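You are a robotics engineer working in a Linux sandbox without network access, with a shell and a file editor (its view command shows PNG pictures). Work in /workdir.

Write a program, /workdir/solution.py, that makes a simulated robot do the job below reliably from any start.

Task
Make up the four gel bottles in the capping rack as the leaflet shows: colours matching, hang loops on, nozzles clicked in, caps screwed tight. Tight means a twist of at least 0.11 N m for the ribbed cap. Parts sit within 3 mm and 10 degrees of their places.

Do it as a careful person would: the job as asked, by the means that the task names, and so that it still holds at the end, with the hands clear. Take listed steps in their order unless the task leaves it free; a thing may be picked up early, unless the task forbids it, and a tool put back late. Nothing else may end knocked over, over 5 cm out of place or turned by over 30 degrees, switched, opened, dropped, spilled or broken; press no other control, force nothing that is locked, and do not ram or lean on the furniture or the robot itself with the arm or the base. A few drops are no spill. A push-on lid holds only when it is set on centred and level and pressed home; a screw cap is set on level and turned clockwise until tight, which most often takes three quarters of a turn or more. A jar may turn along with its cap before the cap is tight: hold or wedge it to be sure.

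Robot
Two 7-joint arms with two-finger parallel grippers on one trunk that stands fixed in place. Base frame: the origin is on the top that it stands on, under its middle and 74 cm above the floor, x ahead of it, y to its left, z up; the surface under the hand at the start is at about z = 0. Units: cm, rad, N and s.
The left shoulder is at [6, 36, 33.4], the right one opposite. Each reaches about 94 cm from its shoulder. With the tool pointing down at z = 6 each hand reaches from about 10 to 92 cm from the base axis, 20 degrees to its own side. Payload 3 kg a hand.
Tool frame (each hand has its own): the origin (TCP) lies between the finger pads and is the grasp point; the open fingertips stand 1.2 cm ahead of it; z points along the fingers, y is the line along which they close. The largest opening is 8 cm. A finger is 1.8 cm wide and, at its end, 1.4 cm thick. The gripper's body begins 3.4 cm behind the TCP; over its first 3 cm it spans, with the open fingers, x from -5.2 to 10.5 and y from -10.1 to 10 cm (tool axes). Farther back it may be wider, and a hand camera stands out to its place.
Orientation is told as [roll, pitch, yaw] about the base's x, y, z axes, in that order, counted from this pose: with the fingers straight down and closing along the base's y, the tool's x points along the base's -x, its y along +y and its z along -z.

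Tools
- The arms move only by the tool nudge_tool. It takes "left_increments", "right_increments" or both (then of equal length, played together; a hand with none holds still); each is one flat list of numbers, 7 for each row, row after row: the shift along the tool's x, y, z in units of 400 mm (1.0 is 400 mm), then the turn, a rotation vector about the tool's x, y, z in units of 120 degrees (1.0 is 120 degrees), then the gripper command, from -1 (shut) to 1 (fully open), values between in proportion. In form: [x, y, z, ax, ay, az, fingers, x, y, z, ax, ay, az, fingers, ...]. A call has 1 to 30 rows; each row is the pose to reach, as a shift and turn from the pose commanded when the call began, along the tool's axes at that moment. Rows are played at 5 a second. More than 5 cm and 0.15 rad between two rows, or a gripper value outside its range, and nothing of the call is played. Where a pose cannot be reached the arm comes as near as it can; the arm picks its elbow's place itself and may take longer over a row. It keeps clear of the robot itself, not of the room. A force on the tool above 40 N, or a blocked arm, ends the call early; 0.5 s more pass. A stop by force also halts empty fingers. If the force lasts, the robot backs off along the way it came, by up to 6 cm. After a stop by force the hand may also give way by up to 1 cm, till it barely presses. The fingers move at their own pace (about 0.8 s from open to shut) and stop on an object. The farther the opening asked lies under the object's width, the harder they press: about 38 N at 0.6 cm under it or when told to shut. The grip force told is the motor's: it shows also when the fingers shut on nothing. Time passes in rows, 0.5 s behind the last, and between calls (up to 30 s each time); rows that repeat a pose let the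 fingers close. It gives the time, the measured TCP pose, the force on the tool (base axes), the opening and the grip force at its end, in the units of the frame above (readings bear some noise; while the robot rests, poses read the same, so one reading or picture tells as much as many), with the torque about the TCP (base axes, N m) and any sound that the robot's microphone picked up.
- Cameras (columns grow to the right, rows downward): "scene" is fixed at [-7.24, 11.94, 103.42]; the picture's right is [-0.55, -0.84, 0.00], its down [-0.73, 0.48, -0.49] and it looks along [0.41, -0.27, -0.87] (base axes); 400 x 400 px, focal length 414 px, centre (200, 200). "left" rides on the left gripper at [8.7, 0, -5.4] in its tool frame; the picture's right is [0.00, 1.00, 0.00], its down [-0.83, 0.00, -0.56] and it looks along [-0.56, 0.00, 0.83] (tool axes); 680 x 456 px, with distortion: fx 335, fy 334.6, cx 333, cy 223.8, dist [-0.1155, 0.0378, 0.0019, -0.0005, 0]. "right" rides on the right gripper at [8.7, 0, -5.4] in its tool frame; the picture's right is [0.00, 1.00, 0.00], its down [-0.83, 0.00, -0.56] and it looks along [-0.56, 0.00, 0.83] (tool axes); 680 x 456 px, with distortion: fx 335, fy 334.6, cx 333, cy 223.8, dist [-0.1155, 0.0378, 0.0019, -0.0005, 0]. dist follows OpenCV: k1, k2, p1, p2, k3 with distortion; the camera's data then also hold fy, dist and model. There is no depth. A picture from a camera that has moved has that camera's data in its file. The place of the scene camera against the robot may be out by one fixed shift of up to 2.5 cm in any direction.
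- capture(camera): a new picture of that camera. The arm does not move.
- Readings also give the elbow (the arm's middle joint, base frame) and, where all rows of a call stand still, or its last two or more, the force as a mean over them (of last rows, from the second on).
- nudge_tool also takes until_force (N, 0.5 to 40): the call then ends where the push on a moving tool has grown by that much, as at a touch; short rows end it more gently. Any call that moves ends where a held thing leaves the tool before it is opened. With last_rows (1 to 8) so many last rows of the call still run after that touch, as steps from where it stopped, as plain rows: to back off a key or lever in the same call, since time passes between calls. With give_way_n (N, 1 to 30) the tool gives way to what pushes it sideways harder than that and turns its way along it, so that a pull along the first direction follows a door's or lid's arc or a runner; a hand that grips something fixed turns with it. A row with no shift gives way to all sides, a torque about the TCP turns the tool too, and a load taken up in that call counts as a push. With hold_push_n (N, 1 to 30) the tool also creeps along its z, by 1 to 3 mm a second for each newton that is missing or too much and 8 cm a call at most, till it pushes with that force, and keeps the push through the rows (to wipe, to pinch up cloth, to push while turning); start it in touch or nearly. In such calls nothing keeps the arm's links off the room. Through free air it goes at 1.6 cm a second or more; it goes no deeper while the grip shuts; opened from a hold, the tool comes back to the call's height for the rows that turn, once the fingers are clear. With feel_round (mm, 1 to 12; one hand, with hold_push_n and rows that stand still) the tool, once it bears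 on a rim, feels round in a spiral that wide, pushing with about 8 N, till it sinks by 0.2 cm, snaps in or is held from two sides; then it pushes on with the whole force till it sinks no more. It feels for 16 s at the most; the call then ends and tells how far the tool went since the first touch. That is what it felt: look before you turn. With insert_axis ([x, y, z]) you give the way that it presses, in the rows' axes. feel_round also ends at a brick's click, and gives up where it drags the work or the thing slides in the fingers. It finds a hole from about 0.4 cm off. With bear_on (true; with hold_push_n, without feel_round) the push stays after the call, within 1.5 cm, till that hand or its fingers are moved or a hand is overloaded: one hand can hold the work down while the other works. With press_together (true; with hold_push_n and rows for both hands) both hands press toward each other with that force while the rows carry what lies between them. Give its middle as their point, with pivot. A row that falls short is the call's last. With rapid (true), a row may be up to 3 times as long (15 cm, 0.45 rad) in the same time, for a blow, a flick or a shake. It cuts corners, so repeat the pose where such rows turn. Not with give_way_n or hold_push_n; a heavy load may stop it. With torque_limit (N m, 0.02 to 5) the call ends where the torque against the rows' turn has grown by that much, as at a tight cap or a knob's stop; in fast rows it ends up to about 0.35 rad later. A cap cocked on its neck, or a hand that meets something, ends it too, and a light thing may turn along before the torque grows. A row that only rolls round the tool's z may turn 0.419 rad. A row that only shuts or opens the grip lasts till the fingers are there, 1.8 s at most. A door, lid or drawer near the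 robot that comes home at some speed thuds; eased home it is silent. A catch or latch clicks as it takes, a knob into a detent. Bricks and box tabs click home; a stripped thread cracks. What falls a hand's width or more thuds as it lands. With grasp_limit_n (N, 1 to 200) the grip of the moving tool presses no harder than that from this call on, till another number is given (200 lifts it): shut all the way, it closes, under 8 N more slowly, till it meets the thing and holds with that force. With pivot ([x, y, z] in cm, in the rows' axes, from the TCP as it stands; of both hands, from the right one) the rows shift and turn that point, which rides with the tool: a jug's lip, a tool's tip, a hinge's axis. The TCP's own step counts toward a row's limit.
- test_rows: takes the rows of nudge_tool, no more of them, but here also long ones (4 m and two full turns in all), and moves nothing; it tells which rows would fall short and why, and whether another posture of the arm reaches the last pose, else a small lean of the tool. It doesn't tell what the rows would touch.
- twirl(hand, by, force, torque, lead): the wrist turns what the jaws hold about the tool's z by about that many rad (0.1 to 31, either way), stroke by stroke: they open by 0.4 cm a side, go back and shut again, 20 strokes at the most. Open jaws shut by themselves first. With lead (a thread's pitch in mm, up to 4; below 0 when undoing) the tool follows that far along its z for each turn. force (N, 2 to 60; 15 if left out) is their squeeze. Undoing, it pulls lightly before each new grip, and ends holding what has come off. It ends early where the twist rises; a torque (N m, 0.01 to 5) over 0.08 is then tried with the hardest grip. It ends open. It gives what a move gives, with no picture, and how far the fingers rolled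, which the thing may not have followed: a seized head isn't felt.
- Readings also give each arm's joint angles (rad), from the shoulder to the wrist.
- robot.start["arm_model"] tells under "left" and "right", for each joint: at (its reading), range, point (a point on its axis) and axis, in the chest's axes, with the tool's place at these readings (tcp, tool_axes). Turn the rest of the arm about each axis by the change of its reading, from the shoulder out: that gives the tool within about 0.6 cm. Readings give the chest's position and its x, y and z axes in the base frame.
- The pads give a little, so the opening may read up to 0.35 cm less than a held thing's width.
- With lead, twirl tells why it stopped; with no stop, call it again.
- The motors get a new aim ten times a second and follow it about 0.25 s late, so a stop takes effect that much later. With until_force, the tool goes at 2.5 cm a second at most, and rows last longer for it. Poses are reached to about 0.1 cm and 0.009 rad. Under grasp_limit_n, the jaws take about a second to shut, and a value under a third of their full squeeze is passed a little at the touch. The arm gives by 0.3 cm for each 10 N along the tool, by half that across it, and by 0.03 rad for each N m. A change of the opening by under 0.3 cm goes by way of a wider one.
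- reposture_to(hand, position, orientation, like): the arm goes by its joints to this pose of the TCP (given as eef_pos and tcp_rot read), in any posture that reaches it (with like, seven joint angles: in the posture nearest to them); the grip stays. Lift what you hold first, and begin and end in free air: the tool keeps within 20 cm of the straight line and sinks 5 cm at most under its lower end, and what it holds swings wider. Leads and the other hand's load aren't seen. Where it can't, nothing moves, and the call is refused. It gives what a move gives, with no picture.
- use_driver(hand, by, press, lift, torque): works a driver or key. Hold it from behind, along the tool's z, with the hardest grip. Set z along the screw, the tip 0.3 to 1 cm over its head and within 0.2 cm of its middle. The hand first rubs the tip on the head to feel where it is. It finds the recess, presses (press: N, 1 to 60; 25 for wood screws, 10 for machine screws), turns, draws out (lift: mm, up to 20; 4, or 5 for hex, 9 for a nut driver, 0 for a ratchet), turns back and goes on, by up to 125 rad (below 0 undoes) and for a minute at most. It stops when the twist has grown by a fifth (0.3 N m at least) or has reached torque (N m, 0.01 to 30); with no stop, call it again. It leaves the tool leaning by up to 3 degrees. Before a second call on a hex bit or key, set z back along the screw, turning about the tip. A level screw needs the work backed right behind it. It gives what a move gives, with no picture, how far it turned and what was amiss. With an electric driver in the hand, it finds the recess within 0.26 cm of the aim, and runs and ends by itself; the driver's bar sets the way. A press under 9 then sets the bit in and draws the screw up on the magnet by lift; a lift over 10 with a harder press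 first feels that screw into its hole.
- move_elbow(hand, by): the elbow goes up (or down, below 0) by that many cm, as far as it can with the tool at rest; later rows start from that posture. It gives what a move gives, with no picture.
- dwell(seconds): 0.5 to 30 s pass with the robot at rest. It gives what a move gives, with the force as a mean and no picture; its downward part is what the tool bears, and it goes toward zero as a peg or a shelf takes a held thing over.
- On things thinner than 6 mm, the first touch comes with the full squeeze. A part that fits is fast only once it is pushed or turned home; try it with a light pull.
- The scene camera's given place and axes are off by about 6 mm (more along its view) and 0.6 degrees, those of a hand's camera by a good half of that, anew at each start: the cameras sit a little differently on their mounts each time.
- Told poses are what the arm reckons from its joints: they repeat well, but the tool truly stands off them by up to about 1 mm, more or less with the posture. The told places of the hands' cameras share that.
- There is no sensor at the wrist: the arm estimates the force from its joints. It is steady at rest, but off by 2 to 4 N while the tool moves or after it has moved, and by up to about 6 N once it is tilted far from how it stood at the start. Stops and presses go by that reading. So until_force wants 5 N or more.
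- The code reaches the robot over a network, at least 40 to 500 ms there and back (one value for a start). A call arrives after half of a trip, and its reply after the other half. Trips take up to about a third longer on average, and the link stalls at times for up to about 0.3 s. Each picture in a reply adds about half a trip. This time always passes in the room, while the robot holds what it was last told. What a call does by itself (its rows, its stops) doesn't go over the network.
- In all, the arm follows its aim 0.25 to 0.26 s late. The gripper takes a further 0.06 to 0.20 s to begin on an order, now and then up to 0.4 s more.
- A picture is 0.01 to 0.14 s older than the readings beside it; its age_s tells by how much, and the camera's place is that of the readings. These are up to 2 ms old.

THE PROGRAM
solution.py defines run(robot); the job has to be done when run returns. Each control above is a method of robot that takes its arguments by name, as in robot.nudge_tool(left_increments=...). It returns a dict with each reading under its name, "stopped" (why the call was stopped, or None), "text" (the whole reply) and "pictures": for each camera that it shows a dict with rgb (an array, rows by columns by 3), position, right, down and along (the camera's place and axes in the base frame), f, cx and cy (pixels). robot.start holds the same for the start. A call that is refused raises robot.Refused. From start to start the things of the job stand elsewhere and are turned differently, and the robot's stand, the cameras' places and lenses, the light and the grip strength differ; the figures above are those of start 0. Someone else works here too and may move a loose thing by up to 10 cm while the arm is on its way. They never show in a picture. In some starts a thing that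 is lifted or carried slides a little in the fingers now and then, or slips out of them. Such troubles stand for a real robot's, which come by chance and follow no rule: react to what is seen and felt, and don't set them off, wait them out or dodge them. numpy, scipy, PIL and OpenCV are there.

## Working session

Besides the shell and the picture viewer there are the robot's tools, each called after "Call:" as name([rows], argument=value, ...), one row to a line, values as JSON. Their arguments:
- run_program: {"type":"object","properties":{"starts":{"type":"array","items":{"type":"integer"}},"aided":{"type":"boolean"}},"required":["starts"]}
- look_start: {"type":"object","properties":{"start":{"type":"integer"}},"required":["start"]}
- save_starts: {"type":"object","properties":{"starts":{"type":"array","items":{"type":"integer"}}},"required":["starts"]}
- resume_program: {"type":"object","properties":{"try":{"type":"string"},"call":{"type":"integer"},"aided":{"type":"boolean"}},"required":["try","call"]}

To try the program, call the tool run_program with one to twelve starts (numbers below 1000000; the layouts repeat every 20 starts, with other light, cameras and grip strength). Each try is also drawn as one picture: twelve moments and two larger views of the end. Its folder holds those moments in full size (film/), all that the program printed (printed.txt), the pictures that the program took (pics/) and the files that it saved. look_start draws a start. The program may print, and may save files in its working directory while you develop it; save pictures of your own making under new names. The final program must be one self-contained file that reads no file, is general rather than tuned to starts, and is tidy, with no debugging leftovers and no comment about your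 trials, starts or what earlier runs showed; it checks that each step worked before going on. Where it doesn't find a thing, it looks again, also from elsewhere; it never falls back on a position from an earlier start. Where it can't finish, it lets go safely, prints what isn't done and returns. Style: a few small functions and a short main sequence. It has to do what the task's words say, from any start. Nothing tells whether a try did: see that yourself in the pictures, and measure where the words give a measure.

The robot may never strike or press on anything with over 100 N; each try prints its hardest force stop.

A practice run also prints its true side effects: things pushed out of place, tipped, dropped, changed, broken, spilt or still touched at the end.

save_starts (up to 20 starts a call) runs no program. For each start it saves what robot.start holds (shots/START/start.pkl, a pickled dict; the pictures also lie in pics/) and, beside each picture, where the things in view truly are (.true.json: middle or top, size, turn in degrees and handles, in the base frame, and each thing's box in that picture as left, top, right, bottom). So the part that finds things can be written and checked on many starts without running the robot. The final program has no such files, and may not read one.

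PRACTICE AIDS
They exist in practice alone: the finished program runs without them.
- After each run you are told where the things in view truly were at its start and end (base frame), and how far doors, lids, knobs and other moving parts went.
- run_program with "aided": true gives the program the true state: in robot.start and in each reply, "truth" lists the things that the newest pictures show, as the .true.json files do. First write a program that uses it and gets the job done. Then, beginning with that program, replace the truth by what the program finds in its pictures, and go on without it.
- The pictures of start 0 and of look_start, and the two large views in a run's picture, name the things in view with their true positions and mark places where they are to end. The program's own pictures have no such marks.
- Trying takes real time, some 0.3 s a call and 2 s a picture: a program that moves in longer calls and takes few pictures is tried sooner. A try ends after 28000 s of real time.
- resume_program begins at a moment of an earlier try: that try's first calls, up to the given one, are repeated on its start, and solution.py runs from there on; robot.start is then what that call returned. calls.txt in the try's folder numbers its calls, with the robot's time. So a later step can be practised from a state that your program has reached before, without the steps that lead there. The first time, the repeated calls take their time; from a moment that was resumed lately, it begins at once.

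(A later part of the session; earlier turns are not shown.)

```bash
cd /workdir; cat src/a_shapes.py src/c_arm.py
```

```text
"""Make up four gel bottles in the capping rack: bottles, hang loops, nozzles, caps.

Lengths are in cm and angles in rad. A pose is a 4 x 4 matrix in the base frame. A part's own
frame has its origin under its middle, z along its axis and x along its longer side.
"""
from contextlib import suppress
from copy import copy
from dataclasses import dataclass, field, replace
from functools import cache, partial
from itertools import chain, permutations, product

import cv2
import numpy as np
from scipy.ndimage import gaussian_filter1d
from scipy.optimize import least_squares
from scipy.spatial.transform import Rotation

PI = np.pi
inv = np.linalg.inv
norm = np.linalg.norm


class Trouble(Exception):
    """A step went wrong; it may be tried again."""


# ---------------------------------------------------------------- poses and shapes

def shift(x=0.0, y=0.0, z=0.0):
    pose = np.eye(4)
    pose[:3, 3] = x, y, z
    return pose


def turn(x=0.0, y=0.0, z=0.0):
    """The pose that turns by a rotation vector."""
    pose = np.eye(4)
    pose[:3, :3] = cv2.Rodrigues(np.array([x, y, z], float))[0]
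    return pose


def turn_of(pose):
    return Rotation.from_matrix(pose[:3, :3]).as_rotvec()


def yaw_of(pose):
    return np.arctan2(pose[1, 0], pose[0, 0])


def lean_of(tool):
    """How far the tool leans from straight down, about its closing line; above 0 lifts the camera."""
    return np.arctan2(tool[2, 0], -tool[2, 2])


def upright(pose):
    return pose[2, 2] > .85


def at_height(pose, z):
    return shift(z=z - pose[2, 3]) @ pose


def carry(pose, points):
    return points @ pose[:3, :3].T + pose[:3, 3]


def nudged(pose, x=0.0, y=0.0, z=0.0, yaw=0.0, roll=0.0, pitch=0.0, about=(0, 0, 0)):
    """The pose shifted along the base's axes and turned round them, about one of its own points."""
    point = carry(pose, np.array(about))
    return shift(*point + (x, y, z)) @ turn(roll, pitch, yaw) @ shift(*-point) @ pose


def beyond(points, size):
    """How far points lie outside a rectangle round the origin."""
    return (abs(points[..., :2]) - np.divide(size, 2)).max(-1)


def best(rated):
    """Of (value, ...) tuples, the one with the highest value."""
    return max(rated, key=lambda entry: entry[0], default=(-9, None))


def solid(*levels, x=0.0, squareness=2.0):
    """Points of a convex body with rounded cross-sections (height, half length, half width)."""
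    angles = np.arange(32) * PI / 16
    cos, sin = np.cos(angles), np.sin(angles)
    size = (abs(cos) ** squareness + abs(sin) ** squareness) ** (-1 / squareness)
    return np.vstack([np.c_[x + a * cos * size, b * sin * size, np.full(32, z)] for z, a, b in levels])


def lathe(*levels, x=0.0):
    return solid(*[(z, radius, radius) for z, radius in levels], x=x)


def corners(low, high):
    return np.array(list(product(*zip(low, high))), float)


@dataclass(frozen=True, eq=False)
class Kind:
    name: str
    solids: list        # convex bodies that make up the outline
    holes: list         # both rims of each hole through a flat part
    height: float
    widths: tuple       # across y and across x, where the fingers hold it
    grip_z: float       # height of the TCP over the part's foot
    entry_z: float      # height of the foot over the table where it first can touch its place
    home_z: float       # the same where it is home
    slack: float        # it has gone in when it is held no higher than this over home
    repeat: float       # it looks the same after this turn; 0 for a round part
    least: float        # least agreement of a view that shows it at home

    @property
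    def points(self):
        return np.vstack(self.solids)

    @property
    def middle(self):
        return (self.points.min(0) + self.points.max(0)) / 2

    def resting(self, pose, z):
        """The pose raised or lowered till the part's lowest point is at this height."""
        return shift(z=z - carry(pose, self.points)[:, 2].min()) @ pose


BOTTLE = Kind('bottle', [solid((0, 1.72, 1.22), (.2, 1.84, 1.34), (4.7, 1.84, 1.34), (5.1, 1.6, 1.1),
                               squareness=3.6), lathe((5.1, .8), (6.8, .8))],
              [], 6.8, (2.7, 3.7), 4.8, 3.2, 1.4, 1.0, PI, -.05)
LOOP = Kind('hang loop', [lathe((0, 1.24), (.4, 1.24)), lathe((0, .85), (.4, .85), x=1.92)],
            [[lathe((z, radius), x=x) for z in (0, .4)] for x, radius in ((0, .87), (1.92, .5))],
            .4, (2.45, 4.0), .7, 8.2, 6.6, 1.15, 2 * PI, .2)
NOZZLE = Kind('nozzle', [lathe((0, .5), (.2, .57), (.7, .57)), lathe((.6, .75), (1.4, .75)),
                         lathe((1.4, .35), (2, .18))], [], 2.0, (1.5,), 1.95, 8.2, 7.6, .45, 0, .25)
CAP = Kind('cap', [lathe((0, 1.18), (2.85, 1.18), (2.9, 1.12))], [], 2.9, (2.36,), 2.45, 9.6, 7.55, .35, 0, .35)
STEPS = (BOTTLE, LOOP, NOZZLE, CAP)
TIGHT_Z = 6.95          # height of a cap's foot when it is screwed down

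HUES = {'green': 3.42, 'yellow': -1.44, 'pink': .24, 'purple': 1.29}
WOOD_HUE = -.95
MAT_SIZE, MAT_Z, PEG_Z = (34, 80), .6, 1.4
RACK_SIZE, RACK_Z, POCKETS_Y, PATCH_X = (6.76, 26.92), 3.2, (-9.9, -3.3, 3.3, 9.9), -2.43
TOOL_DOWN = np.diag([-1.0, 1, -1, 1])
CAMERA_AT, CAMERA_LEAN = np.array([8.7, 0, -5.4]), .59


def finger_boxes(gap):
    """Both fingers at this opening, as (low corner, high corner) in the tool frame."""
    boxes = [((-.9, gap / 2, -.9), (.9, gap / 2 + 1.5, 1.2)), ((-1.1, gap / 2, -3.4), (1.1, gap / 2 + 2.6, -.9))]
    return boxes + [((low[0], -high[1], low[2]), (high[0], -low[1], high[2])) for low, high in boxes]


# ---------------------------------------------------------------- the arms

GRIP_FORCE = 32
LEAST_GAP = .15      # fingers that shut further than this hold nothing
HAND_BOXES = [((-2.5, -10.1, -11), (2.5, 10.1, -3.4)), ((-5.2, -1.7, -9), (0, 1.7, -4.3)),
              ((7, -1.8, -8.5), (10.6, 1.8, -3.6)), ((0, -2, -11), (10.6, 2, -6))]


class Arm:
    """One arm: its kinematics, its last readings and its plain moves."""

    def __init__(self, robot, side):
        self.robot, self.side, self.sign = robot, side, 1 if side == 'left' else -1
        model, chest = robot.start['arm_model'][side], shift(*robot.start['chest position'])
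        chest[:3, :3] = np.transpose(robot.start['chest axes'])
        self.zero, self.limits = np.array(model['at']), np.array(model['range'])
        self.pivots = carry(chest, np.array(model['point']))
        self.axes = np.array(model['axis']) @ chest[:3, :3].T
        self.axes /= norm(self.axes, axis=1, keepdims=True)
        self.tip = chest @ shift(*model['tcp'])
        self.tip[:3, :3] = Rotation.from_matrix(chest[:3, :3] @ np.transpose(model['tool_axes'])).as_matrix()
        self.mount = np.zeros(6)    # correction of the camera's told pose
        self.rack = None            # the rack's pose as this arm reckons it
        self.load = None            # points of the held part, in the tool frame
        self.clicked = False        # a click was heard since the fingers last shut
        self.fingers = 1.0
        self.note(robot.start)
        self.aim = self.tool

    def forward(self, joints):
        """The tool's pose, and a point on each joint's axis with its direction."""
        turns = Rotation.from_rotvec(self.axes * (joints - self.zero)[:, None]).as_matrix()
        pose, pivots, axes = np.eye(4), [], []
        for pivot, axis, rotation in zip(self.pivots, self.axes, turns):
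            pivots.append(carry(pose, pivot))
            axes.append(pose[:3, :3] @ axis)
            pose[:3, 3] += pose[:3, :3] @ (pivot - rotation @ pivot)
            pose[:3, :3] = pose[:3, :3] @ rotation
        return pose @ self.tip, np.array(pivots), np.array(axes)

    def solve(self, tool, near=None, spare=0.0):
        """Joint angles for a pose, elbow up and inside their ranges with something to spare, or None."""
        out = carry(tool, np.array([0, 0, -20.6])) - self.pivots[1]
        if not 22 < norm(out) < 83:
            return None
        bearing = np.arctan2(out[1], out[0])
        roll = self.sign * (np.arctan2(-tool[0, 1], tool[1, 1]) - bearing)
        middle = self.limits[6].mean()
        roll = (roll - middle + PI) % (2 * PI) + middle - PI
        joints = np.array([-self.sign * bearing, .3, 0, 2.1, 0, .8, roll] if near is None else near)
        for _ in range(20):
            pose, pivots, axes = self.forward(joints)
            error = np.r_[(tool - pose)[:3, 3] / 40, cv2.Rodrigues((tool @ inv(pose))[:3, :3])[0].ravel()]
            if norm(error) < 5e-4:
                room = min(*np.ptp(self.limits, axis=1) / 2 - abs(joints - self.limits.mean(1)) - .04,
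                           joints[3] - .55, joints[5] - .2, 1.55 - abs(joints[4]))
                return joints if room > spare else None
            jacobian = np.vstack([np.cross(axes, pose[:3, 3] - pivots).T / 40, axes.T]) * (1, 1, 0, 1, 1, 1, 1)
            step = jacobian.T @ np.linalg.solve(jacobian @ jacobian.T + 1e-4 * np.eye(6), error)
            joints = joints + step * min(1, .6 / abs(step).max())
        return None

    def links(self, joints):
        """The tool's pose, and spheres (x, y, z, radius) round the links from the elbow on."""
        tool, pivots, axes = self.forward(joints)
        elbow, wrist, inward = pivots[3], pivots[5], -self.sign * axes[5]
        return tool, np.array([[*centre, radius] for centre, radius in [
            (elbow + 4.5 * axes[3], 7.5), (elbow - 4.5 * axes[3], 7.5), (pivots[2], 7),
            (.7 * elbow + .3 * wrist, 7), (.35 * elbow + .65 * wrist + 6 * inward, 6.5),
            (wrist + 7 * inward, 6.5), (wrist, 6.5),
            (carry(tool, np.array([0, 0, -22])), 5.8), (carry(tool, np.array([0, 0, -14])), 5.3)]])

    def column(self):
        """Spheres round the upright foot of the arm."""
        return np.array([[*self.pivots[1][:2], z, 7.5] for z in range(0, 36, 5)])

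    def body(self):
        """Spheres round the whole arm as it stands, for the other one to keep clear of."""
        tool, pivots, axes = self.forward(self.joints)
        upper = [[*pivots[1] + side * 5.5 * axes[1], 7.5] for side in (1, -1)] + [[*pivots[1:3].mean(0), 7.5]]
        hand = carry(tool, np.vstack([corners(*box) for box in HAND_BOXES + finger_boxes(self.gap)]))
        return np.vstack([self.column(), upper, self.links(self.joints)[1], np.c_[hand, np.full(len(hand), 2)]])

    def note(self, reply):
        self.reply = reply
        self.joints = np.array(reply[self.side + '_joint angles'], float)
        self.gap = reply[self.side + '_finger_gap']
        self.tool = shift(*reply[self.side + '_eef_pos'])
        self.tool[:3, :3] = Rotation.from_euler('xyz', reply[self.side + '_tcp_rot']).as_matrix() @ TOOL_DOWN[:3, :3]

    def call(self, control, **arguments):
        """Use one of the robot's controls; returns why it stopped early, or ''."""
        try:
            self.note(getattr(self.robot, control)(**arguments))
        except self.robot.Refused as refusal:
            raise Trouble(f'the {self.side} arm refused a move: {refusal}') from None
        self.clicked |= 'snap' in self.reply['text']
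        self.aim = self.tool.copy()
        return self.reply['stopped'] or ''

    def swing(self, tool, joints):
        """Go to a pose by the joints, through free air; returns False if the robot finds no way."""
        angles = Rotation.from_matrix((tool @ TOOL_DOWN)[:3, :3]).as_euler('xyz')
        try:
            stopped = self.call('reposture_to', hand=self.side, position=tool[:3, 3].tolist(),
                                orientation=angles.tolist(), like=joints.tolist())
        except Trouble:
            return False
        if stopped:
            raise Trouble(stopped)
        self.aim = tool
        return True

    def play(self, tool, step=2.5, rest=0, **options):
        """Send the rows of one straight move; returns whether a touch ended it."""
        start, way = self.aim, inv(self.aim) @ tool
        count = int(np.clip(np.ceil(max(norm(way[:3, 3]) / step, norm(turn_of(way)) / .12)), 1, 30 - rest))
        last = np.r_[way[:3, 3] / 40, turn_of(way) / np.radians(120)]
        rows = [[*last * min(k / count, 1), self.fingers] for k in range(1, count + rest + 1)]
        stopped = self.call('nudge_tool', **{self.side + '_increments': np.ravel(rows).tolist()}, **options)
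        if not stopped:
            self.aim = tool
        elif 'asked' not in stopped:
            raise Trouble(stopped)
        else:   # after a touch the robot's aim stays on the line of the move
            line = (tool - start)[:3, 3]
            self.aim[:3, 3] = start[:3, 3] + line * ((self.tool - start)[:3, 3] @ line) / (line @ line + 1e-9)
        return bool(stopped)

    def distance(self, tool):
        return norm((self.tool - tool)[:3, 3])

    def move(self, tool):
        """Go straight to a pose through free air."""
        for _ in range(2):
            self.play(tool)
            if self.distance(tool) < .2:
                return
            self.aim = self.tool
        if self.distance(tool) > .5:
            raise Trouble(f'the {self.side} arm fell short of {tool[:3, 3].round(1)}')

    def touch(self, tool, force=8, step=.2):
        """Go slowly towards a pose; returns whether something was met on the way."""
        return self.play(tool, step, until_force=force) or self.distance(tool) > .3

    def rise_to(self, z):
        if z > self.tool[2, 3] + .1:
            self.move(at_height(self.aim, z))

    def open(self, gap):
        self.fingers, self.load = min(gap / 4 - 1, 1), None
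        if abs(self.gap - gap) > .2:
            self.play(self.aim, rest=1)

    def shut(self):
        self.fingers, self.clicked = -1.0, False
        self.play(self.aim, rest=1, grasp_limit_n=GRIP_FORCE)

    def twirl(self, by, **options):
        """Turn a cap stroke by stroke, following its thread; returns why it stopped."""
        stopped = self.call('twirl', hand=self.side, by=by, force=20, lead=2.5 * np.sign(by), **options)
        self.fingers = self.gap / 4 - 1
        return stopped

    def look(self):
        return View(self.robot.capture(camera=self.side)['pictures'][self.side], self.tool, self.gap, self.mount)
```

```bash
cd /workdir; cat src/d_bench.py
```

```text
# ---------------------------------------------------------------- the bench and the planning

LEAST_CLEARANCE = .25
FINGER_PLAY = 1.1
HOVER_Z = 12
HOOK_TILT = .5
HOME_YAWS = {BOTTLE: (PI / 2, -PI / 2), LOOP: (.03,)}    # the loop turns back a little with its cap


@dataclass(eq=False)
class Part:
    kind: Kind
    colour: str
    pose: np.ndarray = None     # None while it is held or not found
    done: bool = False
    moves: int = 0              # how often it has been set down on the mat
    unsure: bool = False        # it may have fallen over since it was last examined
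    sent: 'Plan' = None         # the plan by which it last got as far as the rack
    failures: list = field(default_factory=list)    # plans that went wrong

    def __str__(self):
        return f'{self.colour} {self.kind.name}'

    def bodies(self):
        return [carry(self.pose, body) for body in self.kind.solids]

    def floor(self):
        """Height of the surface below it."""
        lowest = carry(self.pose, self.kind.points)[:, 2].min()
        return RACK_Z if lowest > RACK_Z - .4 else MAT_Z if lowest > MAT_Z / 2 else 0

    def straddle(self, points, along, yaw, lean):
        """The grasp with a finger on each side of these points of it, so far along its axis, and its width."""
        x, y, z = carry(self.pose, np.r_[self.kind.middle[:2], along])
        tool = shift(x, y, max(z + .6, self.floor() + 1.6)) @ turn(z=yaw) @ turn(y=lean) @ TOOL_DOWN
        across = carry(inv(tool) @ self.pose, points)[:, 1]
        grasp = inv(self.pose) @ tool @ shift(y=(across.max() + across.min()) / 2)
        return grasp, min(np.ptp(across), 8 - FINGER_PLAY)

    def maybe_home(self):
        """Whether it was taken to its place and has not been seen elsewhere since."""
        return self.sent is not None and (
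            self.pose is None or self.pose[2, 2] > .98 and norm((self.pose - self.sent.goal)[:3, 3]) < .6)


@dataclass(eq=False)
class Plan:
    part: Part
    arm: Arm
    grasp: np.ndarray           # the tool's pose in the part's frame
    width: float
    cost: float
    homing: bool                # the part goes home, not just to a better place on the mat
    goal: np.ndarray = None
    tilt: float = 0.0           # further lean of the tool that the work at the goal needs
    room: float = 0.0           # clearance of the hand on its way down to the part
    held: np.ndarray = None     # the grasp as the part now sits in the fingers
    inside: bool = False        # the part was felt to go in
    clicked: bool = False       # the part was heard to click in


def swings(pose, tool):
    """The turns about the closing line by which the tool can stand a fallen part up, or nearly so.

    A part that is upside down only gets as far as lying on its side.
    """
    lean, full = lean_of(tool), np.arctan2(np.cross(pose[:3, 2], (0, 0, 1)) @ tool[:3, 1], pose[2, 2])
    if pose[2, 2] < -.5:
        full = np.sign(.23 - lean if pose[2, 2] < -.95 else full) * (abs(full) - PI / 2)
    shorts = (0, .15, .26, .33, .5)[:4 if pose[2, 2] > -.5 else 5]
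    return [swing for swing in full - np.sign(full) * np.array(shorts)
            if -.8 < lean + swing < 1.3 and abs(pose[:3, 2] @ tool[:3, 1]) < .3]


def alike(grasp, other):
    """Whether two grasps put the fingers in about the same places."""
    _, closing, pointing = abs(np.diag(grasp[:3, :3].T @ other[:3, :3]))
    return closing > .95 and pointing > .98 and norm((grasp - other)[:3, 3]) < .35


def box_distance(boxes, pose, spheres):
    """Least distance from boxes, given in the frame of a pose, to spheres; below 0 where they overlap."""
    centres = carry(inv(pose), spheres[:, :3])
    near = norm(centres, axis=1) < 22 + spheres[:, 3]
    low, high = np.array(boxes).transpose(1, 0, 2)[:, :, None]
    out = np.maximum(low - centres[near], centres[near] - high)
    return (norm(np.maximum(out, 0), axis=2) + np.minimum(out.max(2), 0) - spheres[near, 3]).min(initial=9)


class Bench:
    """What is known of the work place, and moves that keep clear of it."""

    def __init__(self, robot):
        self.arms = Arm(robot, 'right'), Arm(robot, 'left')
        self.parts = [Part(kind, colour) for kind in STEPS for colour in HUES]
        self.mat = None
        self.pockets = {}       # colour: y along the rack
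        self.pegs = []
        self.upset = False      # something has gone wrong, so that parts may have fallen over
        self.active = self.arms[0]

    def other(self, arm):
        return self.arms[arm is self.arms[0]]

    def note_mishap(self, plan):
        """From now on parts may have fallen over, and a falling part may have turned the loops in the rack."""
        plan.part.failures.append(plan)
        self.upset = plan.part.unsure = True
        for part in self.parts:
            part.unsure |= part.done and part.kind is LOOP and plan.part.kind is not BOTTLE

    def obstacles(self, arm, ignore=()):
        """Spheres for the robot's other members, and points for all that stands on the mat."""
        points = [body[::2] for part in self.parts if part.pose is not None and part not in ignore
                  for body in part.bodies()]
        points += [carry(peg, lathe((0, 1.1), (.8, .7))[::4]) for peg in self.pegs
                   if all(part.pose is None or norm((part.pose - peg)[:2, 3]) > 1 for part in ignore)]
        rack = arm.rack if arm.rack is not None else self.other(arm).rack
        if rack is not None:
            z = -1 if ignore and ignore[0].pose is not None and ignore[0].floor() == RACK_Z else 0
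            grid = product(np.linspace(-.5, .5, 8) * RACK_SIZE[0], np.linspace(-.5, .5, 36) * RACK_SIZE[1], [z])
            points.append(carry(rack, np.array(list(grid))))
        points = np.vstack(points + [np.zeros((0, 3))])
        trunk = [(0, 0, 2, 5.3), (3.5, 0, 10, 3.5)] + [(0, 0, z, 2.5) for z in range(8, 100, 4)]
        members = np.vstack([trunk, arm.column(), self.other(arm).body()]) + (0, 0, 0, .7)
        return np.vstack([members, np.c_[points, np.zeros(len(points))]])

    def room_distance(self, points):
        """Distance to the side wall, the back wall, the leaflet that leans on it and the shelf above."""
        x, y, z = (points - ((30.9, -6.6, 0) if self.mat is None else (*self.mat[:2, 3], 0))).T
        return np.min([59.5 - y, 37.5 - x, .58 * z - .815 * (x - 18.2),
                       np.hypot(np.maximum(15 - x, 0), np.maximum(73 - z, 0))], 0)

    def hand_clearance(self, tool, gap, obstacles, load=None):
        boxes = HAND_BOXES + finger_boxes(gap) + ([] if load is None else [(load.min(0), load.max(0))])
        outer = carry(tool, np.vstack([corners(*box) for box in HAND_BOXES]))
        return min(box_distance(boxes, tool, obstacles), self.room_distance(outer).min(), outer[:, 2].min() - MAT_Z)

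    def link_clearance(self, spheres, obstacles):
        apart = norm(spheres[:, None, :3] - obstacles[:, :3], axis=2) - spheres[:, 3:] - obstacles[:, 3]
        return min(apart.min(), (self.room_distance(spheres[:, :3]) - spheres[:, 3]).min() - 1)

    def reaches(self, arm, tool, obstacles):
        """Whether the arm can come straight down to this pose from the hover height."""
        joints = None
        for z in np.linspace(0, max(HOVER_Z + 5 - tool[2, 3], 0), 3):
            joints = arm.solve(nudged(tool, z=z), joints, spare=.04)
            if joints is None or self.link_clearance(arm.links(joints)[1], obstacles) < 0:
                return False
        return True

    def travel(self, arm, tool):
        """Take an arm to a pose in free air, by way of other points if need be."""
        obstacles = self.obstacles(arm)
        hubs = [shift(x, y * arm.sign, z) @ TOOL_DOWN for x, y, z in ((44, 31, 32), (41, 10, 25), (35, -8, 22))]
        poses = [arm.tool, tool, nudged(arm.tool, z=5 * (arm.tool[2, 3] < 30)), nudged(tool, z=5), nudged(tool, 5, 0, 3)] + hubs
        postures = [arm.joints] + [arm.solve(pose) for pose in poses[1:]]

        def clearance(joints):
            pose, spheres = arm.links(joints)
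            return min(self.hand_clearance(pose, arm.gap, obstacles, arm.load), self.link_clearance(spheres, obstacles))

        @cache
        def clear(a, b):
            if postures[a] is None or postures[b] is None:
                return False
            least = min([.8] + [clearance(postures[end]) - .15 for end in {a, b} & {0, 1}])
            count = 2 + int(max(abs(postures[b] - postures[a]) * (35, 35, 20, 25, 10, 10, 6)))
            return (b != 1 or clearance(postures[1]) > -1) and all(
                clearance(joints) >= least for joints in np.linspace(postures[a], postures[b], count))

        here, refused = 0, set()
        while here != 1:
            routes = ((here, *via, 1) for count in range(4) for via in permutations(range(2, len(poses)), count))
            route = next((route for route in routes if here not in route[1:] and
                          all(leg not in refused and clear(*leg) for leg in zip(route, route[1:]))), None)
            if route is None:
                raise Trouble(f'the {arm.side} arm has no clear way to {tool[:3, 3].round(1)}')
            if arm.swing(poses[route[1]], postures[route[1]]):
                here = route[1]
            else:
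                refused.add(route[:2])

    def approach(self, arm, tool):
        """Travel to a pose unless the arm is about there."""
        if arm.distance(tool) > 1 or norm(turn_of(inv(arm.tool) @ tool)) > .7:
            self.travel(arm, tool)

    def parking(self, arm):
        return shift(32, 35 * arm.sign, 53) @ turn(z=-arm.sign * PI / 2) @ TOOL_DOWN

    def park(self, arm):
        self.approach(arm, self.parking(arm))

    def engage(self, arm):
        """One arm works at a time; the other waits out of the way."""
        self.park(self.other(arm))
        self.active = arm
        return arm

    def obstacles_when_engaged(self, arm, ignore):
        other = self.other(arm)
        joints, other.joints = other.joints, other.solve(self.parking(other))
        obstacles = self.obstacles(arm, ignore)
        other.joints = joints
        return obstacles

    def descent_clearance(self, tool, width, obstacles):
        """Clearance of the open hand all along its way straight down to this pose."""
        near = obstacles[norm(obstacles[:, :2] - tool[:2, 3], axis=1) < 5]
        swept = np.vstack([near - (0, 0, z, 0) for z in np.arange(0, 7, .4)])
        return min(box_distance(finger_boxes(width + FINGER_PLAY), tool, swept),
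                   *(self.hand_clearance(nudged(tool, z=z), width + FINGER_PLAY, obstacles) for z in (0, 2.5, 5, 9)))

    def grasps(self, part, homing):
        """Ways to hold a part, as (cost, grasp, width); one that is only moved may be held off centre."""
        ways = self.upright_grasps(part, homing) if upright(part.pose) else \
            chain(self.fallen_grasps(part), self.rough_grasps(part))
        for (cost, grasp, width), off in product(ways, [0] if homing else (0, .4, -.4, .75, -.75)):
            tool = part.pose @ grasp
            yield cost + 10 * abs(off), inv(part.pose) @ nudged(tool, *off * np.cross(tool[:3, 1], (0, 0, 1))), width

    def upright_grasps(self, part, homing):
        kind = part.kind
        if kind is BOTTLE:
            sides = [(turn(z=k * PI / 2), kind.widths[k % 2], 2.5 * (k % 2)) for k in range(4)]
        elif kind is LOOP:
            sides = [(turn(z=k * PI + off), kind.widths[0], 8 * abs(off)) for k in (0, 1) for off in np.arange(-3, 4) * .15]
            sides += [(shift(kind.middle[0]) @ turn(z=k * PI / 2), kind.widths[1], 6) for k in (1, -1) if not homing]
        else:
            sides = [(turn(z=k * PI / 12), kind.widths[0], 0) for k in range(24)]
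        height = max(kind.grip_z, part.floor() + 1.27 - part.pose[2, 3])
        for (side, width, cost), lean in product(sides, (0, .15, -.15, .3, -.3, .45, -.45, .6, .75)):
            z = height + 1.2 * (np.cos(lean) - 1) + .6 * abs(np.sin(lean))
            yield cost + 12 * abs(lean), side @ shift(z=z) @ turn(y=lean) @ TOOL_DOWN, width

    def fallen_grasps(self, part):
        """Ways to hold a fallen part across; those that lean far let the hand swing it up."""
        kind, axis = part.kind, part.pose[:3, 2]
        body, neck = BOTTLE.solids
        spots = {BOTTLE: [(body, 3.8, 0), (body, 1.4, 2), (neck, 6.1, 4)],
                 LOOP: [(kind.points, .2, 0)]}.get(kind, [(kind.points, .8 * kind.grip_z, 0)])
        yaws = np.arctan2(axis[1], axis[0]) + np.arange(0, 2 * PI, PI if axis[2] > -.95 else PI / 6)
        for (points, along, cost), yaw, lean in product(spots, yaws, (-.42, -.3, 0, .3, .55, .8, .88)):
            grasp, width = part.straddle(points, along, yaw, lean)
            swing = swings(part.pose, part.pose @ grasp)
            yield cost + (2 + 4 * abs(lean + swing[0] / 2 - .23) if swing else 12 + 4 * abs(lean)), grasp, width

    def rough_grasps(self, part):
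        """Ways to take a fallen part from any side, to get it out of a corner; it will turn in the fingers."""
        for yaw, lean in product(np.arange(12) * PI / 6, (0, .3, -.3)):
            yield 24 + 4 * abs(lean), *part.straddle(part.kind.points, part.kind.middle[2], yaw, lean)

    def home(self, part, arm):
        return arm.rack @ shift(0, self.pockets[part.colour], part.kind.home_z - RACK_Z)

    def homes(self, part, arm, grasp):
        """The poses that a part may have at home, each with a tilt of the tool."""
        place = self.home(part, arm)
        yaws = np.array([0, 6, 1, 5, 7, 11, 2, 4, 8, 10, 3, 9]) * PI / 6 - yaw_of(grasp)
        tilts = {LOOP: sorted((-HOOK_TILT, HOOK_TILT), key=lambda tilt: abs(lean_of(grasp) + tilt + .05)),
                 CAP: [-lean_of(grasp)]}.get(part.kind, [0])
        return [(place @ turn(z=yaw), tilt) for yaw, tilt in product(HOME_YAWS.get(part.kind, yaws), tilts)]

    def free_places(self, part):
        """Places on the mat with room around them, where both arms reach well."""
        places = np.array(list(product(np.arange(-12, 13, 3), np.arange(-30, 31, 3)))) + self.mat[:2, 3]
        room = norm(places[:, None] - self.obstacles(self.active, [part])[:, :2], axis=2).min(1)
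        return places[np.argsort(norm(places - (42, 0), axis=1) / 10 - np.minimum(room, 8))[:6]]

    def set_downs(self, plan, places, obstacles):
        """The poses in which a part may be left at these places: upright, or else with room to right it."""
        part, attitudes = plan.part, [np.eye(4)]
        if part.pose is not None and not upright(part.pose):
            tool = part.pose @ plan.grasp
            attitudes = [turn(*swing * tool[:3, 1]) @ part.pose for swing in swings(part.pose, tool)]
        poses = (shift(*place) @ turn(z=k * PI / 4) @ shift(*-attitude[:3, 3]) @ attitude
                 for attitude, place, k in product(attitudes or [part.pose], places, range(8)))
        goals = [(part.kind.resting(pose, MAT_Z), 0) for pose in poses]
        if not attitudes:
            yield from (goal for goal in goals if self.can_right(plan.arm, replace(part, pose=goal[0]), obstacles))
        yield from goals

    def can_right(self, arm, part, obstacles):
        return any(cost < 4 and self.descent_clearance(part.pose @ grasp, width, obstacles) > .5 and
                   self.reaches(arm, part.pose @ grasp, obstacles) for cost, grasp, width in self.fallen_grasps(part))

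    def find_goal(self, plan, goals, obstacles):
        """Give the plan the first of these goals that its grasp suits; returns whether there is one."""
        for goal, tilt in goals:
            tools = [goal @ plan.grasp] + [nudged(goal, z=1) @ plan.grasp @ turn(y=tilt)] * bool(tilt)
            if all(self.descent_clearance(tool, plan.width, obstacles) > LEAST_CLEARANCE and
                   self.reaches(plan.arm, tool, obstacles) for tool in tools):
                plan.goal, plan.tilt = goal, tilt
                return True
        return False

    def stack_under(self, part):
        return [other for other in self.parts if other.colour == part.colour and other.done and other is not part]

    def plan(self, part, homing, least=LEAST_CLEARANCE):
        """The best arm and grasp that both pick the part up and bring it to a goal, or None."""
        if homing and (part.pose[2, 2] < .999 or part.floor() == RACK_Z or len(part.failures) > 2 + 2 * part.moves):
            return None
        plans, around = [], {}
        for arm in self.arms:
            around[arm] = [self.obstacles_when_engaged(arm, [part] + more)
                           for more in ([], self.stack_under(part) * homing)]
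            reach = norm(part.pose[:2, 3] - arm.pivots[1, :2])
            for cost, grasp, width in self.grasps(part, homing):
                cost += (arm is not self.active) + max(reach - 66, 0) / 4 + 4 * part.moves * (not homing)
                cost += sum((failed.arm is arm) + 3 * alike(failed.grasp, grasp) for failed in part.failures)
                plans.append(Plan(part, arm, grasp, width, cost, homing))
        best, places = None, self.free_places(part)
        for plan in sorted(plans, key=lambda plan: plan.cost):
            if best and plan.cost >= best.cost:
                break
            tool, (at_start, at_goal) = part.pose @ plan.grasp, around[plan.arm]
            plan.room = self.descent_clearance(tool, plan.width, at_start)
            plan.cost += 5 * max(1 - plan.room, 0) + 6 * (box_distance(HAND_BOXES, tool, self.other(plan.arm).column()) < 2.6)
            if plan.room > least and not (best and plan.cost >= best.cost) and self.reaches(plan.arm, tool, at_start):
                goals = self.homes(part, plan.arm, plan.grasp) if homing else self.set_downs(plan, places, at_goal)
                best = plan if self.find_goal(plan, goals, at_goal) else best
        return best

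    def gets_hemmed_in(self, part):
        """Whether the part will be out of reach once the others of its step and before stand in the rack."""
        later = copy(self)
        later.parts = [part] + [
            Part(other.kind, other.colour, self.home(other, self.active) @ turn(z=HOME_YAWS.get(other.kind, [0])[0]), True)
            for other in self.parts if other is not part and STEPS.index(other.kind) <= STEPS.index(part.kind)]
        return not (later.plan(part, homing=True) or later.plan(part, homing=False))

    def choose(self, parts):
        """A part that has fallen on the rack, else the easiest to bring home, else one to move or clear away."""
        loose = [part for part in self.parts if part.pose is not None and not part.done]
        parts = [part for part in parts if part in loose]
        near = [[other for other in loose if other not in parts and
                 any(norm((other.pose - part.pose)[:2, 3]) < reach for part in parts)] for reach in (5, 12)]
        on_rack = [part for part in loose if beyond(carry(inv(self.active.rack), part.pose[:3, 3]), RACK_SIZE) < 0]
        for group, *how in ((on_rack, False), (parts, True), (parts, False), (near[0], False), (parts, False, .05),
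                            (near[1], False), (parts, False, -.3)):
            plans = list(filter(None, (self.plan(part, *how) for part in group)))
            if plans:
                return min(plans, key=lambda plan: plan.cost)
        raise Trouble('no part of this step can be reached')
```

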